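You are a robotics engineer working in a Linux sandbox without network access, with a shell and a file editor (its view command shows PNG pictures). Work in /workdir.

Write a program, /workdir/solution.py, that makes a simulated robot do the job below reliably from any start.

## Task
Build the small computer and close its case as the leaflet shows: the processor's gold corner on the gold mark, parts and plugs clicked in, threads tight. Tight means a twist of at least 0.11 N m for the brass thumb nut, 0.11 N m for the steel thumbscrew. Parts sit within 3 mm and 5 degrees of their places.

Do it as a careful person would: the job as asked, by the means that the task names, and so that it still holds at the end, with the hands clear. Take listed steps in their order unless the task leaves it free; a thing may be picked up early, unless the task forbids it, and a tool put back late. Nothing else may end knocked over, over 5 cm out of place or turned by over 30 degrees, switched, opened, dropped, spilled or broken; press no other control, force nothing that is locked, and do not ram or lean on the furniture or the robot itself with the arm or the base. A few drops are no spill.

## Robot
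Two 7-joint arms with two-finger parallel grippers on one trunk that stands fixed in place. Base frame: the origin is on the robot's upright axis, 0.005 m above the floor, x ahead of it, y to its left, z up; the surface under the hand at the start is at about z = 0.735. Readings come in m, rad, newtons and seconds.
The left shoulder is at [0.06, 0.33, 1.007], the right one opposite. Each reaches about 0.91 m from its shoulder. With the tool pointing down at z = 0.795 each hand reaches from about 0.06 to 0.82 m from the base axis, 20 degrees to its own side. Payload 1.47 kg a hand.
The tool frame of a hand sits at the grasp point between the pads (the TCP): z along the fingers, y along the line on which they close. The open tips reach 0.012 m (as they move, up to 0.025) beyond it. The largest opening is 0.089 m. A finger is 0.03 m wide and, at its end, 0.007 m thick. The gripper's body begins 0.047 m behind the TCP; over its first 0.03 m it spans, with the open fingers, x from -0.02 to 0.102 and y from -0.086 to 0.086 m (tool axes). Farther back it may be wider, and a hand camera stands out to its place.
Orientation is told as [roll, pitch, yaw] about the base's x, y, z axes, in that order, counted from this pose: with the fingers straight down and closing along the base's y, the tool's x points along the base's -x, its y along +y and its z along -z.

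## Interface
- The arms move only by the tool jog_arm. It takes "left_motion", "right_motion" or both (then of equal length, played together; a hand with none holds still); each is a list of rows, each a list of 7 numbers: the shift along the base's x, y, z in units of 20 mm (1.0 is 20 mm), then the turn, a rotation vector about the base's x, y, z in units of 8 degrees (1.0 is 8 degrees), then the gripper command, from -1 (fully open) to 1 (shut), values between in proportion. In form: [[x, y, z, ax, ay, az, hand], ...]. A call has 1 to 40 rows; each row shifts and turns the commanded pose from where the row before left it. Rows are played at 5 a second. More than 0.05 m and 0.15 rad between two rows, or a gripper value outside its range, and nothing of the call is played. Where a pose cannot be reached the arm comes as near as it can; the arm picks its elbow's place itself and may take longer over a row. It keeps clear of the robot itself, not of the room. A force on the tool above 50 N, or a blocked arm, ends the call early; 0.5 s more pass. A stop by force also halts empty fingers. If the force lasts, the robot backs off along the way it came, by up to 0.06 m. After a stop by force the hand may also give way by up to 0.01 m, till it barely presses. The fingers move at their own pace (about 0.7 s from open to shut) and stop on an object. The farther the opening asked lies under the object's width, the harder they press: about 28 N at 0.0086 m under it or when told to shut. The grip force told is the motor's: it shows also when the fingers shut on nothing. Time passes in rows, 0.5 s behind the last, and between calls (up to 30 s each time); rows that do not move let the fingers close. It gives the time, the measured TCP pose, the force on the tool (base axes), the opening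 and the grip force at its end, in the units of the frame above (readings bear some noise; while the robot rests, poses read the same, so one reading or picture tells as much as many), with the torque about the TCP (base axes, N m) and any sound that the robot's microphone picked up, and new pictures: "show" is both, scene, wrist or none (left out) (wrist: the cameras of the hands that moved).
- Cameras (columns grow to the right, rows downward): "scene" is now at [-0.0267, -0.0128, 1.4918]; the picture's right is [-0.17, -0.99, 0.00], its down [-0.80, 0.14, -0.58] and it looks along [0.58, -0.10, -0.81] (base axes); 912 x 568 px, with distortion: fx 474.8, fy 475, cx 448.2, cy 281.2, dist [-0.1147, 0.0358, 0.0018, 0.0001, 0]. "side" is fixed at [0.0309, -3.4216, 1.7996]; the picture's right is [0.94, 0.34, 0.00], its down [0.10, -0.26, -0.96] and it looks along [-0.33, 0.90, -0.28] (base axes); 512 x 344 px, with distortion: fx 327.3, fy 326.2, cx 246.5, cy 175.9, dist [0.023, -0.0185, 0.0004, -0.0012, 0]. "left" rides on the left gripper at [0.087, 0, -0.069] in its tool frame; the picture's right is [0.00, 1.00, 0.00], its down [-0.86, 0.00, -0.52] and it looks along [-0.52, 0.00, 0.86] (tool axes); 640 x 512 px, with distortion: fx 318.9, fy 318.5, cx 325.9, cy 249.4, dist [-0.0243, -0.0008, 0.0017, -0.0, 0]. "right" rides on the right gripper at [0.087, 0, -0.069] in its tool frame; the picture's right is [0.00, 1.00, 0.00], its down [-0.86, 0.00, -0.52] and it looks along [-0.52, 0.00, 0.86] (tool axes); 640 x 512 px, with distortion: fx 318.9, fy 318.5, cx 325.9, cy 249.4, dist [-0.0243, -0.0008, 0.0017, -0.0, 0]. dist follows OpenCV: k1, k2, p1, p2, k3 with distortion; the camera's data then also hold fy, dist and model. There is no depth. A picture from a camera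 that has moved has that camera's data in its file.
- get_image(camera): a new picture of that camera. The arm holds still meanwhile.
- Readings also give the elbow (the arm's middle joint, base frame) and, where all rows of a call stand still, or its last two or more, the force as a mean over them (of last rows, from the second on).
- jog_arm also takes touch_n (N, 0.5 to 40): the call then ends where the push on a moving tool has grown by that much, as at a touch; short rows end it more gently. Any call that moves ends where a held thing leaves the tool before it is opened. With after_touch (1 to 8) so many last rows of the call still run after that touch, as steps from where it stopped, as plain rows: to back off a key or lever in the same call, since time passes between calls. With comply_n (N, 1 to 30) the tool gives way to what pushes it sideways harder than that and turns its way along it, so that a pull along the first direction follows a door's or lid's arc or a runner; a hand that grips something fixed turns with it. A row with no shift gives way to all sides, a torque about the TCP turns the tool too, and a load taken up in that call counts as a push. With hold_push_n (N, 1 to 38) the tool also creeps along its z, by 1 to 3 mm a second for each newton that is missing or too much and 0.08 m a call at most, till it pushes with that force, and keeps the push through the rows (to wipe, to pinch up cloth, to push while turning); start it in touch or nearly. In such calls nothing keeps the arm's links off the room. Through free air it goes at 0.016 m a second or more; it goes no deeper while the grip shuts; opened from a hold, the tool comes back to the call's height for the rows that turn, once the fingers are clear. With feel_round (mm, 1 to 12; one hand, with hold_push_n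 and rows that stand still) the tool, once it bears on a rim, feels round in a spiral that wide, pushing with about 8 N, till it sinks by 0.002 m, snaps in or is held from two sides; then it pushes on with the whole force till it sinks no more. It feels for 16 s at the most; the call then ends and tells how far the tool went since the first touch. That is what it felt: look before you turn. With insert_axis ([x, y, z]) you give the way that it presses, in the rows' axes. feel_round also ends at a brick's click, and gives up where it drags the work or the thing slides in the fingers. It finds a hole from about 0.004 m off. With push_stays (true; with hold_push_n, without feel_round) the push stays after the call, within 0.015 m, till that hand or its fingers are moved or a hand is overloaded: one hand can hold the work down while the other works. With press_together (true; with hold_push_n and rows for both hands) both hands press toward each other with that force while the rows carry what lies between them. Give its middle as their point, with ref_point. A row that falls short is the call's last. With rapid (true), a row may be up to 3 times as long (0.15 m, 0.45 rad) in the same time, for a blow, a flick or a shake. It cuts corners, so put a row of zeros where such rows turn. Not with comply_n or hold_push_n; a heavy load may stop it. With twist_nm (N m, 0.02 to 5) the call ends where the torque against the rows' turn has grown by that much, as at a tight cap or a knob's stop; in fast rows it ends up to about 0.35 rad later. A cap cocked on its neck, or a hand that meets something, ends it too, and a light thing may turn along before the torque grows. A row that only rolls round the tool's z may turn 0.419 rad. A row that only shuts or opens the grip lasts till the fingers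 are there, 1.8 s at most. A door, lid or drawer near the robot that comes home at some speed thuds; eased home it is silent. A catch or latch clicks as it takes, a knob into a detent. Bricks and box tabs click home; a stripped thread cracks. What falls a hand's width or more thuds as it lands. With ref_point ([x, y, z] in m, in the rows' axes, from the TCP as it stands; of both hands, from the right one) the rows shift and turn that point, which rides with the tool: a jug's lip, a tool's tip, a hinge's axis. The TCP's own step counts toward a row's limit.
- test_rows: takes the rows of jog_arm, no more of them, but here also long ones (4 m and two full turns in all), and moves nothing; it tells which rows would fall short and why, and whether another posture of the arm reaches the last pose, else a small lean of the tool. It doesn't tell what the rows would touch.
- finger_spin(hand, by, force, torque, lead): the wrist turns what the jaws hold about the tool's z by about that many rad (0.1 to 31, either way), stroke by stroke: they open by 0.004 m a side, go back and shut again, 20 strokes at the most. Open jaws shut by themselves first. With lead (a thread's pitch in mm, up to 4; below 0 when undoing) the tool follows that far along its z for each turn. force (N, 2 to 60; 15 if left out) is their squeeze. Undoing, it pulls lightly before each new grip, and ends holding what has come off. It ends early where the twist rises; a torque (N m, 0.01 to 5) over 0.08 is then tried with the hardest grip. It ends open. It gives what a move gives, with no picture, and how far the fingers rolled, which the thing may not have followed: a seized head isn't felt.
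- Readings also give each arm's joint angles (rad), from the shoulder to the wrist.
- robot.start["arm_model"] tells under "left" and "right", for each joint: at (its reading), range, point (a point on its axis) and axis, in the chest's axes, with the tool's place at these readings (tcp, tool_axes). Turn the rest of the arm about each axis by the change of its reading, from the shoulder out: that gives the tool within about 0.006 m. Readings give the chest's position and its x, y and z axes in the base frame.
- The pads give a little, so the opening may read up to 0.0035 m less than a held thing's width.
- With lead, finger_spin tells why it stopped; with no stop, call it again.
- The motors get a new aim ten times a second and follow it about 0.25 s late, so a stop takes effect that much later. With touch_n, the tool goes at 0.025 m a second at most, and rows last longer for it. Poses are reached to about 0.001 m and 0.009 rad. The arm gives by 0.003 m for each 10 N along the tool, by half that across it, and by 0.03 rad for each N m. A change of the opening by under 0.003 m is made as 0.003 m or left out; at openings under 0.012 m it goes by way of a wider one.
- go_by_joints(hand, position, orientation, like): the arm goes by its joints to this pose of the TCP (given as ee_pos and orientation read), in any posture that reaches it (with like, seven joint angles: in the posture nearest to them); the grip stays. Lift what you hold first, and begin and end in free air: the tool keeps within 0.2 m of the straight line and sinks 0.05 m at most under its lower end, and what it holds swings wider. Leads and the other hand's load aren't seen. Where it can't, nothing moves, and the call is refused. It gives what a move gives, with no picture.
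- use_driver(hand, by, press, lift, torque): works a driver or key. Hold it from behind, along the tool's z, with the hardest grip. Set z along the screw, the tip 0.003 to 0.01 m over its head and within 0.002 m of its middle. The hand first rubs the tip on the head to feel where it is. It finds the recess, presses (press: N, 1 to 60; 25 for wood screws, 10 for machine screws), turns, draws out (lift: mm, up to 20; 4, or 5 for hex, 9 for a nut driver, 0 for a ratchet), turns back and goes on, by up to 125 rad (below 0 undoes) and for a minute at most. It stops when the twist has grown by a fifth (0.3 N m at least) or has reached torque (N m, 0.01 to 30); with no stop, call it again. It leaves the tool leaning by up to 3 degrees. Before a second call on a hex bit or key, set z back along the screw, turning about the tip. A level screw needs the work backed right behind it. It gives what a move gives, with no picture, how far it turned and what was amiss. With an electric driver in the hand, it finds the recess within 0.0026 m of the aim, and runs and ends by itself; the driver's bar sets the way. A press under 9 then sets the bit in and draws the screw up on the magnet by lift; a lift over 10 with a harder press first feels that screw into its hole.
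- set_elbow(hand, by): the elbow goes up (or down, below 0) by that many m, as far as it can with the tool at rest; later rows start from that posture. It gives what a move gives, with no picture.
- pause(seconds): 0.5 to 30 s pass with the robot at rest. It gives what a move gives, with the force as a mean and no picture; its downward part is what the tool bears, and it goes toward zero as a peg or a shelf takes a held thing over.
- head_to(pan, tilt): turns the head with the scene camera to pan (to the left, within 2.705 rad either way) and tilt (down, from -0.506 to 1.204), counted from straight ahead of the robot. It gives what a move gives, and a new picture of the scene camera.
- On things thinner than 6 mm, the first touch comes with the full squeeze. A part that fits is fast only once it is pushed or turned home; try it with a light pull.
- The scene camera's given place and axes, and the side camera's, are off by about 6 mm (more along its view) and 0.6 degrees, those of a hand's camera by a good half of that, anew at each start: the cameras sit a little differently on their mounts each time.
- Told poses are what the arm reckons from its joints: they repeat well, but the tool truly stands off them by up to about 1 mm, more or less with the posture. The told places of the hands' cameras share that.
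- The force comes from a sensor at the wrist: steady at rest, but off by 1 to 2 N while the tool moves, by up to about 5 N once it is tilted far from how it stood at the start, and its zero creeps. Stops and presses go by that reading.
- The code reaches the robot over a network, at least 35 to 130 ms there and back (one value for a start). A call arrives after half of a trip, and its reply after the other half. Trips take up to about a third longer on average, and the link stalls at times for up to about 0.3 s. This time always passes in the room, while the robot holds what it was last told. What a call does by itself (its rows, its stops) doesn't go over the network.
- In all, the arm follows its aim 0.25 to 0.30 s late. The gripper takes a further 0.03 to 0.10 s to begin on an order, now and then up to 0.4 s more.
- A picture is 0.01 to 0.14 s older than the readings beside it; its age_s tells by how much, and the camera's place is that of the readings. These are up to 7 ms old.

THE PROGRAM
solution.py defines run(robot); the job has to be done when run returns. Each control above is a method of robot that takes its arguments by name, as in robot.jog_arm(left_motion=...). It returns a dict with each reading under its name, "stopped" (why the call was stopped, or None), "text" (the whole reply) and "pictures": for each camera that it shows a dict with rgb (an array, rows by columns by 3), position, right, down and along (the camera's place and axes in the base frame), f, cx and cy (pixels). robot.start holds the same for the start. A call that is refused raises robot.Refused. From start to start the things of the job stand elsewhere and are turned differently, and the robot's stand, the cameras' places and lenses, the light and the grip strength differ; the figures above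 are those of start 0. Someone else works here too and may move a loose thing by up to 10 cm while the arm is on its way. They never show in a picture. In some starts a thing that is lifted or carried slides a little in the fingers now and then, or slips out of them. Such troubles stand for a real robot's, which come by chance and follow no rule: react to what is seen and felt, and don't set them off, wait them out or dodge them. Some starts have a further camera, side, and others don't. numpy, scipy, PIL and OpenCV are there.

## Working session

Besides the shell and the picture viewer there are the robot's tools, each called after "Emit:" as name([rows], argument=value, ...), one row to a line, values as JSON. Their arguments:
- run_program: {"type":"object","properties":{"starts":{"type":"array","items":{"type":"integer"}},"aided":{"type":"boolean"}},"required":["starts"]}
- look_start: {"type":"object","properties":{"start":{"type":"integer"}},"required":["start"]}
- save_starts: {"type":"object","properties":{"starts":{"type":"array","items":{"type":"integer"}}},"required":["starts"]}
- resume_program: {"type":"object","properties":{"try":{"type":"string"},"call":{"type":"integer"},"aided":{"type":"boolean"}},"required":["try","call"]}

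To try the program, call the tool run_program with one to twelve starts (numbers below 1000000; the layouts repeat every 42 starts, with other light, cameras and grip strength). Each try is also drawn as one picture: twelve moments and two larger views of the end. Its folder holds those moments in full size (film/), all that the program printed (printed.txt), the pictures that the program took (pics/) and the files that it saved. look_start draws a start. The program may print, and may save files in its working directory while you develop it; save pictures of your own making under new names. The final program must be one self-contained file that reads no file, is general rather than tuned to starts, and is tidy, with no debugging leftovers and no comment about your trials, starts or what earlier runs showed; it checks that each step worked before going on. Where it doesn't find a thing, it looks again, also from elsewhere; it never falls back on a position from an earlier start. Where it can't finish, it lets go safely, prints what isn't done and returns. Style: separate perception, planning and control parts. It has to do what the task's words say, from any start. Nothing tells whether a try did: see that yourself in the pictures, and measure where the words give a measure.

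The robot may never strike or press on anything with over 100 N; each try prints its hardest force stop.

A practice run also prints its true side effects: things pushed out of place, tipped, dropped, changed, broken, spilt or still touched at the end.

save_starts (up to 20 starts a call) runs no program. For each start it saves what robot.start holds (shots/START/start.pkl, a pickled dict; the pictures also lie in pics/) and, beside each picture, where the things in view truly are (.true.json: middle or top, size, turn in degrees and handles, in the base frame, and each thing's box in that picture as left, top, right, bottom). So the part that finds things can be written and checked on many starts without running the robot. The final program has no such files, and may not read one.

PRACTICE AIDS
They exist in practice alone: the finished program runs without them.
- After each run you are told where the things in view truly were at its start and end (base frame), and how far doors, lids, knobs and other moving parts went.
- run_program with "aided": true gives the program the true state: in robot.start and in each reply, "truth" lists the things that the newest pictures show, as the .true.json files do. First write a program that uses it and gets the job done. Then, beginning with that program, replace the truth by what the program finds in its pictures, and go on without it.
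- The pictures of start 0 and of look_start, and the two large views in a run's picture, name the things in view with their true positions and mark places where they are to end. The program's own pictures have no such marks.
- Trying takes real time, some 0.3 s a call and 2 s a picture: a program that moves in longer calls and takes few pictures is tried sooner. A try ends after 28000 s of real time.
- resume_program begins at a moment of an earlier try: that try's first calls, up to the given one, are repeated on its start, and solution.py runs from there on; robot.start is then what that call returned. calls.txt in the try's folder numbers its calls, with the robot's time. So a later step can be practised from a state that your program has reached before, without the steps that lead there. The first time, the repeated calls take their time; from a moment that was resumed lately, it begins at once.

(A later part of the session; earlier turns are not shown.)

View /tmp/m.png

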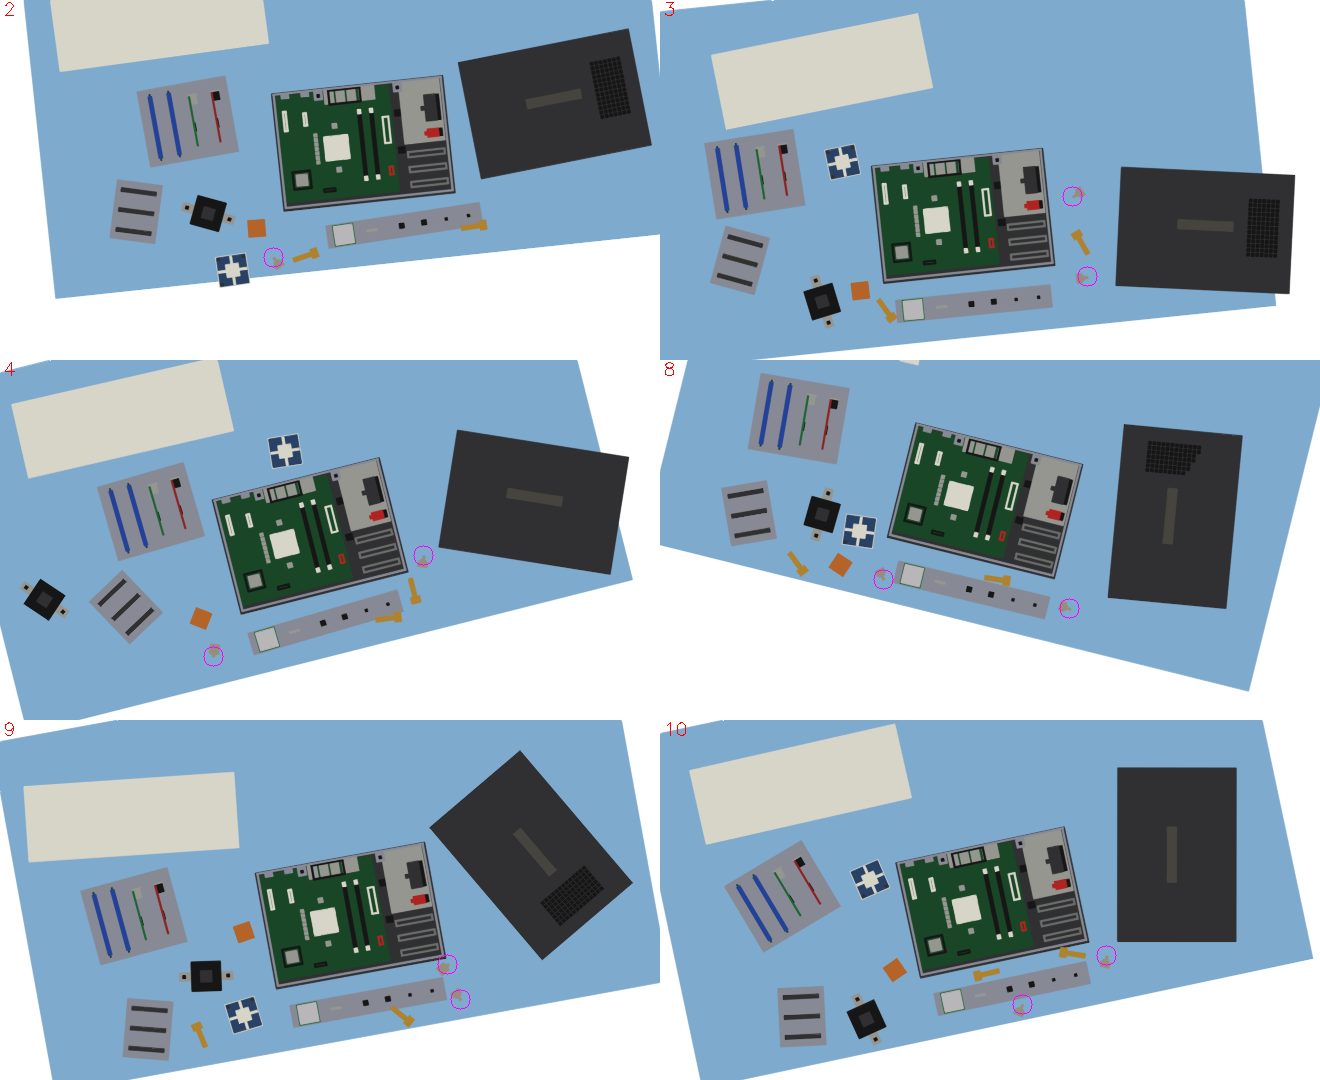

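```bash
cd /workdir && wc src/*.py dev/*.py | tail -50
```

```text
   115    428   3205 src/a_geometry.py
   146    905   7572 src/b_solids.py
    34    325   1921 src/c0_gripper.py
   101    982   6867 src/c1_shapes.py
   119   1163   7995 src/c2_parts.py
   209   1368  11045 src/d_vision.py
   128   1064   8463 src/e_detect.py
   198   1558  13156 src/f_scene.py
    90    700   5506 src/k_kinematics.py
   116    776   6604 src/m_paths.py
   278   2030  16740 src/n_grasps.py
   157    731   7036 src/r_hand.py
   370   2191  19922 src/s_skills.py
    13     40    350 src/t_job.py
    74    268   4851 dev/ba.py
    20     72    980 dev/base0.py
    65    252   4380 dev/case2.py
    89    311   6055 dev/collect1.py
    43    147   2493 dev/collect2.py
    19    118   1795 dev/devlog.py
    23    101   1391 dev/exp.py
    50    215   2991 dev/fake.py
    20     92   1304 dev/fits.py
    29    111   1974 dev/lab.py
    13     47    741 dev/map.py
    41    141   2680 dev/meas.py
     9     31    551 dev/refan.py
     4     20    314 dev/rep.py
     6     35    368 dev/sum_survey.py
     3     27    327 dev/t_dry.py
    31     92   1887 dev/t_fan.py
    12     54    678 dev/t_grips.py
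    16     82   1075 dev/t_room.py
    14     99   1287 dev/t_survey.py
    32    115   1822 dev/tools.py
    37    150   2871 dev/tune.py
    35    128   4540 dev/tune_parts.py
     9     50    620 dev/views.py
    21     56   1467 dev/x_stiff.py
  2789  17075 165824 total
```

```bash
cd /workdir && cat src/c2_parts.py src/n_grasps.py
```

```text
@dataclass(eq=False)
class Grip:
    """A pose of the tool in a part's frame, the part's width between the pads, and the side that the tool slants in from."""
    T: np.ndarray
    width: float
    cost: float = 0.0
    slant: tuple = (0, 0, 0)

    def backed(self, distance):
        return shift(*distance * unit(self.slant - self.T[:3, 2])) @ self.T


@dataclass(eq=False)
class Thing:
    name: str
    shape: Shape
    tilts: tuple = ((0, 0),)
    T: np.ndarray = None

    def __post_init__(self):
        self.bounds = self.shape.bounds()
        self.middle, self.size = self.bounds.centre[0], self.bounds.radius[0]

    @property
    def placed(self):
        return self.shape.at(self.T)

    def rests(self):
        """The poses in which it lies on a level: tipped about x, then y, by each pair of degrees in `tilts`."""
        poses = [turn(Y * about_y * DEG) @ turn(X * about_x * DEG) for about_x, about_y in self.tilts]
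        return [shift(z=-self.shape.at(T).corners()[:, 2].min()) @ T for T in poses]


@dataclass(eq=False)
class Part(Thing):
    seat: np.ndarray = None      # where it belongs, in the case's frame
    depth: float = 0.0           # how far above its seat it meets the rim
    drop: float = 0.0            # how far above its seat the fingers may have to let it go
    rest: float = 0.0            # how far above its seat it rests until it is clicked in or screwed down
    most: float = 42             # the hardest push that is tried for its click, in newtons
    pitch: float = 0.0           # of its thread, in mm
    twins: tuple = (np.eye(4),)  # the turns that leave it looking the same
    grips: tuple = ()            # grips that can seat it
    spare_grips: tuple = ()      # grips that can only lift it
    presses: tuple = ()          # ways of setting the finger tips on its top
    home: tuple = None           # the name of the thing that holds it, and its pose there
    origin: tuple = None         # the home that it was taken from, and may have slipped back into
    meeting: np.ndarray = None   # for a plug on its lead: where it changes hands, in the case's frame
    astray: bool = False         # whether it has left the place where it was last seen
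    seated: bool = False

    @property
    def clicks(self):
        return self.rest > 0 and not self.pitch


def pinch(tips, along, closing, width, cost=0.0, slant=(0, 0, 0)):
    """The two grips, one for each side of the camera, that put the finger tips at a point (mm)."""
    tcp = np.array(tips) * MM - along * tip_reach(width * MM)
    return [Grip(facing(along, side * np.cross(closing, along), tcp), width * MM, cost, slant) for side in (1, -1)]


def top_pinch(tips, closing, width, slant=(0, 0, 0)):
    """Grips from straight above, and leaning ones that let the arm reach further."""
    ways = [(-Z, 0)] + [(unit(side * np.cross(closing, Z) - Z), 0.4) for side in (-0.4, 0.4)]
    return [grip for along, cost in ways for grip in pinch(tips + (8 + 3 * cost) * Z + 8 * along, along, closing, width, cost, slant)]


def turns(count, axis=Z, height=0):
    return [shift_mm(z=height) @ turn(axis * 2 * np.pi * k / count) @ shift_mm(z=-height) for k in range(count)]


FAN_TURNS = [face @ side for face in turns(2) for side in turns(4, X, 30)]


def parts_in_order():
    """The parts in the order of the leaflet."""
    upright, overturned, on_sides = (0, 0), (180, 0), ((90, 0), (-90, 0))
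    processor = Part("processor", PROCESSOR, (upright, overturned), seat=shift_mm(-2.8, 54, 21.7), depth=3.2 * MM, drop=1.6 * MM,
                     grips=pinch((0, 0, 2.0), -Z, Y, 38) + pinch((0, 0, 2.0), -Z, X, 38), home=("tray", shift_mm(z=16)))
    cooler = Part("cooler", COOLER, (upright, overturned, (90, 0)), seat=shift_mm(-3, 53.8, 27), depth=12.2 * MM, twins=turns(2),
                  grips=top_pinch(24 * Z, Y, 58) + pinch((0, 0, 24), -Z, X, 58, 0.3))
    nuts = [Part(f"{name} thumb nut", NUT, ((0, 82.7), overturned), seat=shift_mm(x, y, 29.7), depth=10.9 * MM, rest=5 * MM, pitch=0.7,
                 twins=turns(12), grips=pinch((0, 0, 39.5), -Z, Y, 18),
                 spare_grips=pinch((3, 0, 18), X, Y, 8) + pinch((2.5, 0, 2), bearing(0, 97.3), Y, 8, 0.3) + pinch((5, 0, 52), X, Y, 18, 0.3))
            for name, (x, y) in zip(("rear", "front"), STUD_PLACES)]
    cell = Part("clock cell", CELL, ((0, 90),), seat=shift_mm(-86, 77, 15.5), depth=8.2 * MM, rest=3.5 * MM, most=18, twins=turns(2),
                grips=pinch((0, 0, 11.5), -Z, X, 3.2) + pinch((0, 0, 15), -Z, X, 3.2, 1), home=("tray", shift_mm(0, -57, 4)))
    sink = Part("heat sink", HEAT_SINK, (upright, overturned, (90, 0), (0, 90)), seat=shift_mm(-60, 130, 17), depth=3.3 * MM, rest=1.5 * MM,
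                twins=turns(2), grips=pinch((0, 0, 8), -Z, Y, 32) + pinch((0, 0, 8), -Z, X, 32, 0.1), presses=pinch((0, 0, 19.7), -Z, X, 0))
    memory = [Part(f"{name} memory module", MEMORY, on_sides, seat=shift_mm(-2.7, y + 0.5, 15.3), depth=18.2 * MM, rest=3.7 * MM,
                   grips=top_pinch(19 * Z, Y, 6.8), presses=pinch((0, 0, 34), -Z, X, 0) + pinch((0, 0, 34), -Z, Y, 0),
                   home=("card holder", shift_mm(0, place, 4.5)))
              for name, y, place in (("left", 2, 25), ("right", -22, 63))]
    cards = [Part(name, shape, on_sides, seat=shift_mm(62, y, 16), depth=8.3 * MM, rest=1.5 * MM, grips=pinch((-2, 0, 48), -Z, Y, 1.6),
                  presses=pinch((-2, 0, 64.3), -Z, X, 0), home=("card holder", shift_mm(0, place, 4.5)))
             for name, shape, y, place in (("sound card", SOUND_CARD, 111, -60), ("network card", NETWORK_CARD, 151, -14))]
    fan = Part("case fan", FAN, ((0, -90), upright), seat=shift_mm(99, 28, 50), depth=24 * MM, rest=1.5 * MM,
               grips=[grip for x, z, lean in ((-13, 45, 5), (-11, 43, 17), (-9, 42, 30))
                      for grip in pinch((x, 0, z), -bearing(180, lean), Y, 60, lean / 60)],
               spare_grips=[Grip(way @ grip.T, grip.width) for way in FAN_TURNS for grip in pinch((-2, 0, 24), -X, Y, 60)],
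               presses=pinch((-4, 0, 60), -Z, Y, 0) + pinch((-3, 0, 61), -bearing(180, 10), X, 0))
    plugs = [Part(name, shape, seat=shift_mm(x, y, 17.3), depth=9.4 * MM, rest=3.7 * MM, grips=grips, spare_grips=spare_grips,
                  presses=pinch((-20.5, 0, 29.3), -Z, Y, 0), home=("case", shift_mm(place, -159, height) @ turn(X * -90 * DEG)),
                  meeting=shift_mm(0.85 * x - 3, -115, 67) @ turn(X * -55 * DEG))
             for name, shape, x, y, place, height, grips, spare_grips in (
                 ("data plug", DATA_PLUG, -60, -50, 6.5, 49.3, top_pinch((-10, 0, 19), Y, 8.3, -0.7 * X), pinch((0, 2.2, 0), Y, X, 15.7)),
                 ("power plug", POWER_PLUG, 22.2, -48.6, 57, 50.7, top_pinch((-4, 0, 14), Y, 10.6, -0.7 * X), pinch((31, 3.3, 14.6), Y, Z, 29.3)))]
    disks = [Part(f"{name} disk", DISK, ((0, 90),), seat=shift_mm(x, y, 11.8), depth=36.2 * MM, rest=1.5 * MM, twins=turns(2),
                  grips=top_pinch(78 * Z, X, 7), presses=pinch((0, 0, 100), -Z, Y, 0), home=("disk holder", shift_mm(place, 0, 5)))
             for name, (x, y), place in zip(("rear", "middle", "front"), BAY_PLACES, (-40, 0, 40))]
    hood = Part("hood", HOOD, seat=shift_mm(0, 0.5, 5), depth=118 * MM, grips=pinch((-10, 0, 128), -Z, X, 17.4))
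    screws = [Part(f"{name} thumbscrew", SCREW, ((0, 90), (0, 59), overturned), seat=shift_mm(x, y, 115), depth=8.3 * MM, rest=4.5 * MM,
                   pitch=0.8, twins=turns(12),
                   grips=[grip for z, cost in ((13.5, 0), (17.3, 0.2), (18.5, 0.8)) for grip in pinch((0, 0, z), -Z, Y, 18, cost)],
                   spare_grips=pinch((6, 0, 0.3), X, Y, 18) + pinch((4, 0, 26), X, Y, 18) + pinch((0, 0, 7), Z, Y, 3.5)
                   + pinch((4, 0, -8.7), X, Y, 3.5) + pinch((10, 0, 20), bearing(0, 121), Y, 18))
              for name, (x, y) in zip(("left", "right"), SCREW_PLACES)]
    return [processor, cooler, *nuts, cell, sink, *memory, *cards, fan, *plugs, *disks, hood, *screws]
APPROACH = 0.055
HOVER = 0.008
HAND_OVER_COST, SET_ASIDE_COST = 3.0, 11.0
FIRST_TURN = 1.6
HOOD_LIFT, HOOD_TURNING_PLACE = 0.14, (0.56, -0.33)
GIVING_SLACK, TAKING_SLACK = 0.012, 0.018


@dataclass(eq=False)
class Stance:
    """How a hand stands to a part, and the opening that leaves its fingers room there."""
    hand: "Hand"
    grip: Grip
    twin: np.ndarray
    opening: float
    cost: float
    later: list = ()

    def tool(self, part_pose, back=0.0):
        return part_pose @ self.twin @ self.grip.backed(back)


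def cheapest(stances):
    return min((stance for stance in stances if np.isfinite(stance.cost)), key=lambda stance: stance.cost, default=None)


def backward(T, distance):
    return T @ shift(z=-distance)


def upward(T, distance):
    return shift(z=1.3 * distance) @ T


def finger_room(poses, width, scenery):
    """The opening for a grip that passes through some tool poses, and a cost that grows as the room shrinks."""
    scenery = scenery[np.linalg.norm(scenery.centre - poses[0][:3, 3], axis=1) < scenery.radius + 0.3]

    def free(opening, nudge=np.eye(4)):
        return all(gripper_shape(min(opening, WIDEST)).at(nudge @ T).clearance(scenery, 0.002) > 0.2 * MM for T in poses)

    slacks = list(itertools.takewhile(lambda slack: free(width + slack), np.array((0, 3, 5, 8, 12, 18, 26)) * MM))
    if len(slacks) < 2:
        return WIDEST, np.inf
    sideways = unit(np.cross(poses[0][:3, 1], Z))
    blocked = sum(not free(width + slacks[-1] / 2, shift(*sideways * step * MM)) for step in (-4, -1.5, 1.5, 4))
    return min(width + min(slacks[-1], MM + 0.65 * slacks[-1]), WIDEST), 0.15 * (7 - len(slacks)) ** 2 + 0.5 * blocked ** 2


def waists(part):
    """Places where a part as it lies has two opposite faces side by side: the middle, the way across and the width."""
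    shape, up, found = part.shape[part.shape.hard], part.T[2, :3], {}
    for i in np.argsort(-np.prod(shape.half, 1))[:3]:
        R, half, centre = shape.R[i], shape.half[i], shape.centre[i]
        closings = list(R.T)
        if shape.round[i]:
            level = unit(np.cross(R[:, 2], up + 0.01 * R[:, 0]))
            closings[:2] = axis_rotations(R[:, 2], np.array((0, -12, 12, -24, 24, -60, 60, 90)) * DEG) @ level
        top, along = centre + up * (0.999 - shape[[i]].cast(centre + up, -up[None])[0]), R[:, half.argmax()] * half.max()
        places = [centre, top] + [centre + share * along for share in (-0.7, 0.7) if half.max() > 0.012]
        for closing, place in itertools.product((way for way in closings if abs(way @ up) < 0.55), places):
            (near, _, facing_near), (far, _, facing_far) = (shape.cast(place + side * closing, -side * closing[None]) for side in (1, -1))
            if min(facing_near[0] @ closing, -facing_far[0] @ closing) > 0.98 and 2 - near[0] - far[0] < WIDEST - 0.01:
                middle = place + closing * (far - near) / 2
                found[tuple(np.r_[middle * 400, np.abs(closing) * 20, closing @ up * 20].round())] = middle, closing, 2 - near[0] - far[0]
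    return found.values()


def loose_grips(part, scenery):
    """Grips from above that have room on a part as it lies, with the deepest bite for each way of standing to it."""
    up = part.T[2, :3]
    scenery = scenery[np.linalg.norm(scenery.centre - part.T[:3, 3], axis=1) < scenery.radius + 0.25].at(inverse(part.T))
    for (middle, closing, width), lean, aside in itertools.product(waists(part), (0, -0.45, 0.45), (0, -12, 12)):
        along = unit(closing * (closing @ up) - up + lean * np.cross(closing, up))
        lever = np.linalg.norm(np.cross(middle - part.middle, up))
        for bite in (14, 8, 4, 2.5, 1.5):
            tips = middle / MM + bite * along + aside * np.cross(closing, along)
            grips = [grip for grip in pinch(tips, along, closing, round(width / MM, 1), 3 / min(bite, 15 - abs(aside)) + 30 * lever + abs(lean))
                     if all(gripper_shape(grip.width + slack).at(grip.T).clearance(scenery, 0.002) > 0.2 * MM for slack in (3 * MM, 0))]
            if grips and gripper_shape(grips[0].width + 1.5 * MM).at(grips[0].T).clearance(part.shape, 0.002) > 0.5 * MM:
                yield from grips
                break


@functools.lru_cache(200)
def second_grips(part, grip):
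    """The grips that have room on a part beside a first one: each with its twin, its opening and that room."""
    def swept(width, slack):
        opened = gripper_shape(min(width + slack, WIDEST))
        return Shape.join([gripper_shape(width), opened, opened.at(shift(z=-0.025))])

    holding, found = swept(grip.width, GIVING_SLACK).at(grip.T), []
    for new in (*part.grips, *part.spare_grips):
        taking = swept(new.width, TAKING_SLACK).at(new.T)
        for twin in (twin for twin in part.twins if (twin @ new.T)[:3, 2] @ grip.T[:3, 2] < 0.3):
            room = taking.at(twin).clearance(holding, 0.005)
            if room > 0.3 * MM:
                found.append((new, twin, min(new.width + TAKING_SLACK, WIDEST), room))
    return found


class Planner:
    """Chooses grips, viewpoints and routes for the hands as they stand in the scene."""

    def __init__(self, scene, hands):
        self.scene, self.hands = scene, hands
        self.failures = []  # the hands and tool poses at which a step went wrong
        self.parked = {hand: Reach(hand.kinematics, scene.obstacles()).posture([self.parking(hand)])[0] for hand in hands}

    @staticmethod
    def parking(hand):
        return facing(-Z, X, (0.4, 0.34 if hand.side == "left" else -0.43, 1.13))

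    def partner(self, hand):
        return self.hands[hand is self.hands[0]]

    def reach(self, hand, partner_joints=None, without=None, hands_meet=False, load=None):
        partner = self.partner(hand)
        places, radii = Reach(partner.kinematics, None, load=partner.load).balls(partner.joints if partner_joints is None else partner_joints)
        count = len(partner.kinematics.ball_radii if hands_meet else radii)
        return Reach(hand.kinematics, self.scene.obstacles(hand.part, without), (places[:, :count], radii[:count]), load or hand.load)

    def route(self, hand, poses):
        """Postures that lead to above the first pose, in a posture that suits them all; None if there are none."""
        reach = self.reach(hand, hands_meet=bool(self.partner(hand).part))
        joints, cost = reach.posture([reach.above(poses[0]), *poses], hand.joints)
        return self.reach(hand).route(hand.joints, joints) if np.isfinite(cost) else None

    def carrying(self, part, start, end):
        """The poses through which a plug or the hood is carried straight; none for parts that swing with the arm."""
        if part.meeting is not None:
            return [shift(z=0.006) @ halfway(start, end), end]
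        if part is not self.scene.hood:
            return []
        height, yaw = self.scene.level + HOOD_LIFT, wrap(yaw_of(end) - yaw_of(start))
        turning = [flat_pose(*HOOD_TURNING_PLACE, height, yaw_of(start) + angle) for angle in np.linspace(0, yaw, 6)]
        nearer = shift(*self.scene.case.T[:3, 0] * min(0, 0.62 - start[0, 3])) @ start
        return [shift(z=0.04) @ start] + [shift(z=height - T[2, 3]) @ T for T in (nearer, *turning, end)] + [end]

    def stances(self, part, part_pose, hand, grip, way_out, carried=(), twins=None):
        """A stance for each twin of a part at a pose; `way_out` gives the tool's pose before or after."""
        scenery = self.scene.finger_obstacles(part)
        load = None if grip in part.presses else part.bounds.at(inverse(grip.T))
        reach = self.reach(hand, self.parked[self.partner(hand)], part, load=load)
        for twin in twins or part.twins:
            T, *later = (pose @ twin @ grip.T for pose in (part_pose, *carried))
            if T[2, 2] < -0.3:
                opening, cost = finger_room([T, way_out(T, 0.02), way_out(T, APPROACH), *later], grip.width, scenery)
                if np.isfinite(cost):
                    cost += reach.posture([reach.above(way_out(T, APPROACH)), T, *later])[1]
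                    cost += sum(1 + (gap(T, tool)[1] < 0.1) for other, tool in self.failures if other is hand and gap(T, tool)[0] < 0.06)
                    yield Stance(hand, grip, twin, opening, cost, later)

    def seating(self, part, hand, grip):
        """The best stance for setting a part into its seat with a grip."""
        if part.pitch and grip.T[2, 2] > -0.98:
            return None
        seat = self.scene.case.T @ shift(z=part.drop) @ part.seat
        further = [seat @ turn(-Z * FIRST_TURN * share) for share in (0.5, 1) if part.pitch]
        if part.meeting is not None and not hand.part:
            further.append(self.scene.case.T @ part.meeting)
        return cheapest(self.stances(part, seat, hand, grip, upward, further))

    def pressing(self, part):
        """The best stance for pressing on the top of a part that rests in its seat."""
        return cheapest(stance for hand, grip in itertools.product(self.hands, part.presses)
                        for stance in self.stances(part, self.scene.case.T @ part.seat, hand, grip, upward))

    def free_place(self, hand):
        """A tool pose at which the held part touches the bench in a free place, or None."""
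        part, scene = hand.part, self.scene
        spots = apply(scene.case.T, [(x, y, 0.02) for x in np.arange(-0.17, 0.16, 0.03) for y in np.arange(-0.5, 0.52, 0.03)])
        room = scene.scenery(part, scene.bench).distance(spots) - part.size
        attitudes = [hand.aim] * int(hand.aim[2, 2] < -0.7) + [facing(-Z, bearing(yaw)) for yaw in (0, -90, 90)]
        for spot in spots[np.argsort(0.05 * np.linalg.norm(spots - hand.aim[:3, 3], axis=1) - np.minimum(room, 0.06))[:40]]:
            for attitude in attitudes:
                lying = pose(attitude[:3, :3], spot) @ inverse(hand.grip.T)
                lowest = Shape.join([part.shape, gripper_shape(hand.grip.width).at(hand.grip.T)]).at(lying).corners()[:, 2].min()
                lying = shift(z=scene.level - lowest) @ lying
                if cheapest(self.stances(part, shift(z=0.002) @ lying, hand, hand.grip, upward, twins=part.twins[:1])):
                    return lying @ hand.grip.T
        return None

    def takings(self, part, giver, grip, costs):
        """The stances in which the other hand can take a part from a grip, with the costs from there on."""
        taker = self.partner(giver)
        return [Stance(taker, new, twin, opening, HAND_OVER_COST + new.cost + costs[taker, new] - 50 * room)
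                for new, twin, opening, room in second_grips(part, grip) if np.isfinite(costs[taker, new])]

    def costs_to_seat(self, part):
        """For each hand and grip, the cost of getting the part seated from there, by hand-overs if need be."""
        costs = {}
        for hand, grip in itertools.product(self.hands, (*part.grips, *part.spare_grips)):
            seating = self.seating(part, hand, grip) if grip in part.grips else None
            costs[hand, grip] = seating.cost if seating else np.inf
        for _ in range(2 if part.spare_grips else 0):
            costs = {key: min([cost, *(stance.cost for stance in self.takings(part, *key, costs))]) for key, cost in costs.items()}
        return costs

    def picking(self, part, costs):
        """The stance in which to pick a part up: with its own grips if they have room, else with any that has."""
        def rate(options, twins=None):
            for hand, grip, cost in options:
                for stance in self.stances(part, part.T, hand, grip, backward, carried, twins) if np.isfinite(cost) else ():
                    stance.cost += grip.cost + cost + 3 * abs(stance.tool(part.T)[2, 1])
                    yield stance

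        def onward(hand, grip):
            ways = [self.seating(part, hand, grip), *self.takings(part, hand, grip, costs)]
            return min([SET_ASIDE_COST, *(way.cost + 1 for way in ways if way)])

        carried = self.carrying(part, part.T, self.scene.case.T @ (part.seat if part.meeting is None else part.meeting))
        stances = list(rate((*key, cost) for key, cost in costs.items()))
        if part is not self.scene.hood and not any(stance.cost < 8 for stance in stances):
            scenery = self.scene.finger_obstacles(part)
            grips = sorted(loose_grips(part, scenery), key=lambda grip: grip.cost + finger_room([part.T @ grip.T], grip.width, scenery)[1])
            stances += rate(((hand, grip, onward(hand, grip)) for grip in grips[:40] for hand in self.hands), part.twins[:1])
        return cheapest(stances)

    def meeting(self, giver, taking):
        """The pose at which a part is best handed over, and its cost."""
        if giver.part.meeting is not None:
            return self.scene.case.T @ giver.part.meeting, 0
        given, taken = giver.grip.T, taking.tool(np.eye(4))
        across = unit(given[:3, 2] - taken[:3, 2])
        spread = facing(across, given[:3, 2] + taken[:3, 2] + 0.01 * given[:3, 0], giver.part.middle)
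        toward_taker = -Y if giver.side == "left" else Y
        alone, best = self.reach(giver, self.parked[taking.hand]), (None, np.inf)
        alone.other_balls = None
        rolls = (0, -35, 35) if given[:3, 2] @ taken[:3, 2] > -0.9 else (0, -90, 90, 180)
        for (y, surcharge), yaw, roll in itertools.product(((0.2, 0), (0.08, 0.3)), (0, -35, 35), rolls):
            T = shift(*apply(self.scene.case.T, (-0.05, y, 0.06))) @ turn(Z * yaw * DEG) @ turn(Y * roll * DEG) \
                @ facing(toward_taker, -Z) @ inverse(spread)
            T = max((alone.above(T @ tool) @ inverse(tool) for tool in (given, taken)), key=lambda raised: raised[2, 3])
            joints, cost = alone.posture([T @ given, T @ given @ shift(z=-APPROACH)], giver.joints)
            if cost + surcharge < best[1]:
                beside = self.reach(taking.hand, joints, giver.part, hands_meet=True)
                cost += surcharge + 4 * (T[2, 3] - self.scene.level) + beside.posture([T @ taken @ shift(z=-2 * APPROACH), T @ taken])[1]
                best = min(best, (T, cost), key=lambda option: option[1])
        return best

    def route_to_see(self, hand, target, sights):
        """A route to the first of some sights of a target (direction, distance, camera sides) that the hand can get to."""
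        partner = self.partner(hand)
        raised = Reach(partner.kinematics, self.scene.obstacles()).posture([shift(z=0.04) @ partner.aim], partner.joints, 20)[0]
        reach = self.reach(hand, None if raised is None else np.array([partner.joints, raised]))
        for direction, distance, sides in sights:
            poses = [T for T in (tool_to_see(target, direction, distance, side) for side in sides) if reach.hand_room(T) > 0.022]
            joints, cost, T = min(((*reach.posture([T], hand.joints), T) for T in poses), key=lambda option: option[1], default=(0, np.inf, 0))
            if cost < 1.3 and reach.room(joints).min() > 0.018:
                route = reach.route(hand.joints, joints)
                if route:
                    return route
        return []

    def route_to_watch(self, holder):
        """A route to where the other hand's camera best tells where a held part is."""
        part, hand = holder.part, self.partner(holder)
        foot = part.T @ shift(z=part.depth / 2)
        scenery = Shape.join([self.scene.scenery(part), gripper_shape(holder.width).at(holder.T)])
        target, nearest = apply(part.T, part.middle * (1, 1, 0.5)), 0.19 + part.size

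        def information(camera):
            edges = Edges(View.imagined(camera), part.placed, scenery, 3 + 30 * part.size)
            J = edges.jacobian(foot) * np.repeat((MM, DEG), 3) * edges.weight[:, None]
            return J.T @ J

        def doubt(direction):
            variances = np.diag(np.linalg.inv(known + information(facing(-direction, Z, target + direction * nearest))))
            crossing = max(0, (unit(holder.kinematics.shoulder - target) - unit(hand.kinematics.shoulder - target)) @ direction)
            return variances @ (1, 1, 0.3, 0.1, 0.1, 0) * (1 + 6 * crossing)

        known = information(holder.T @ CAMERA_ON_TOOL) + np.eye(6)
        directions = [bearing(azimuth, tilt) for azimuth in range(0, 360, 30) for tilt in (40, 58)]
        sights = [(value * (nearest + further) ** 2, direction, nearest + further)
                  for direction, value in zip(directions, map(doubt, directions)) for further in (0, 0.04, 0.09)]
        return self.route_to_see(hand, target, [(direction, distance, [side * unit(np.cross(Z, direction)) - Z for side in (0, -1, 1, -9, 9)])
                                                for _, direction, distance in sorted(sights, key=lambda sight: sight[0])])
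```

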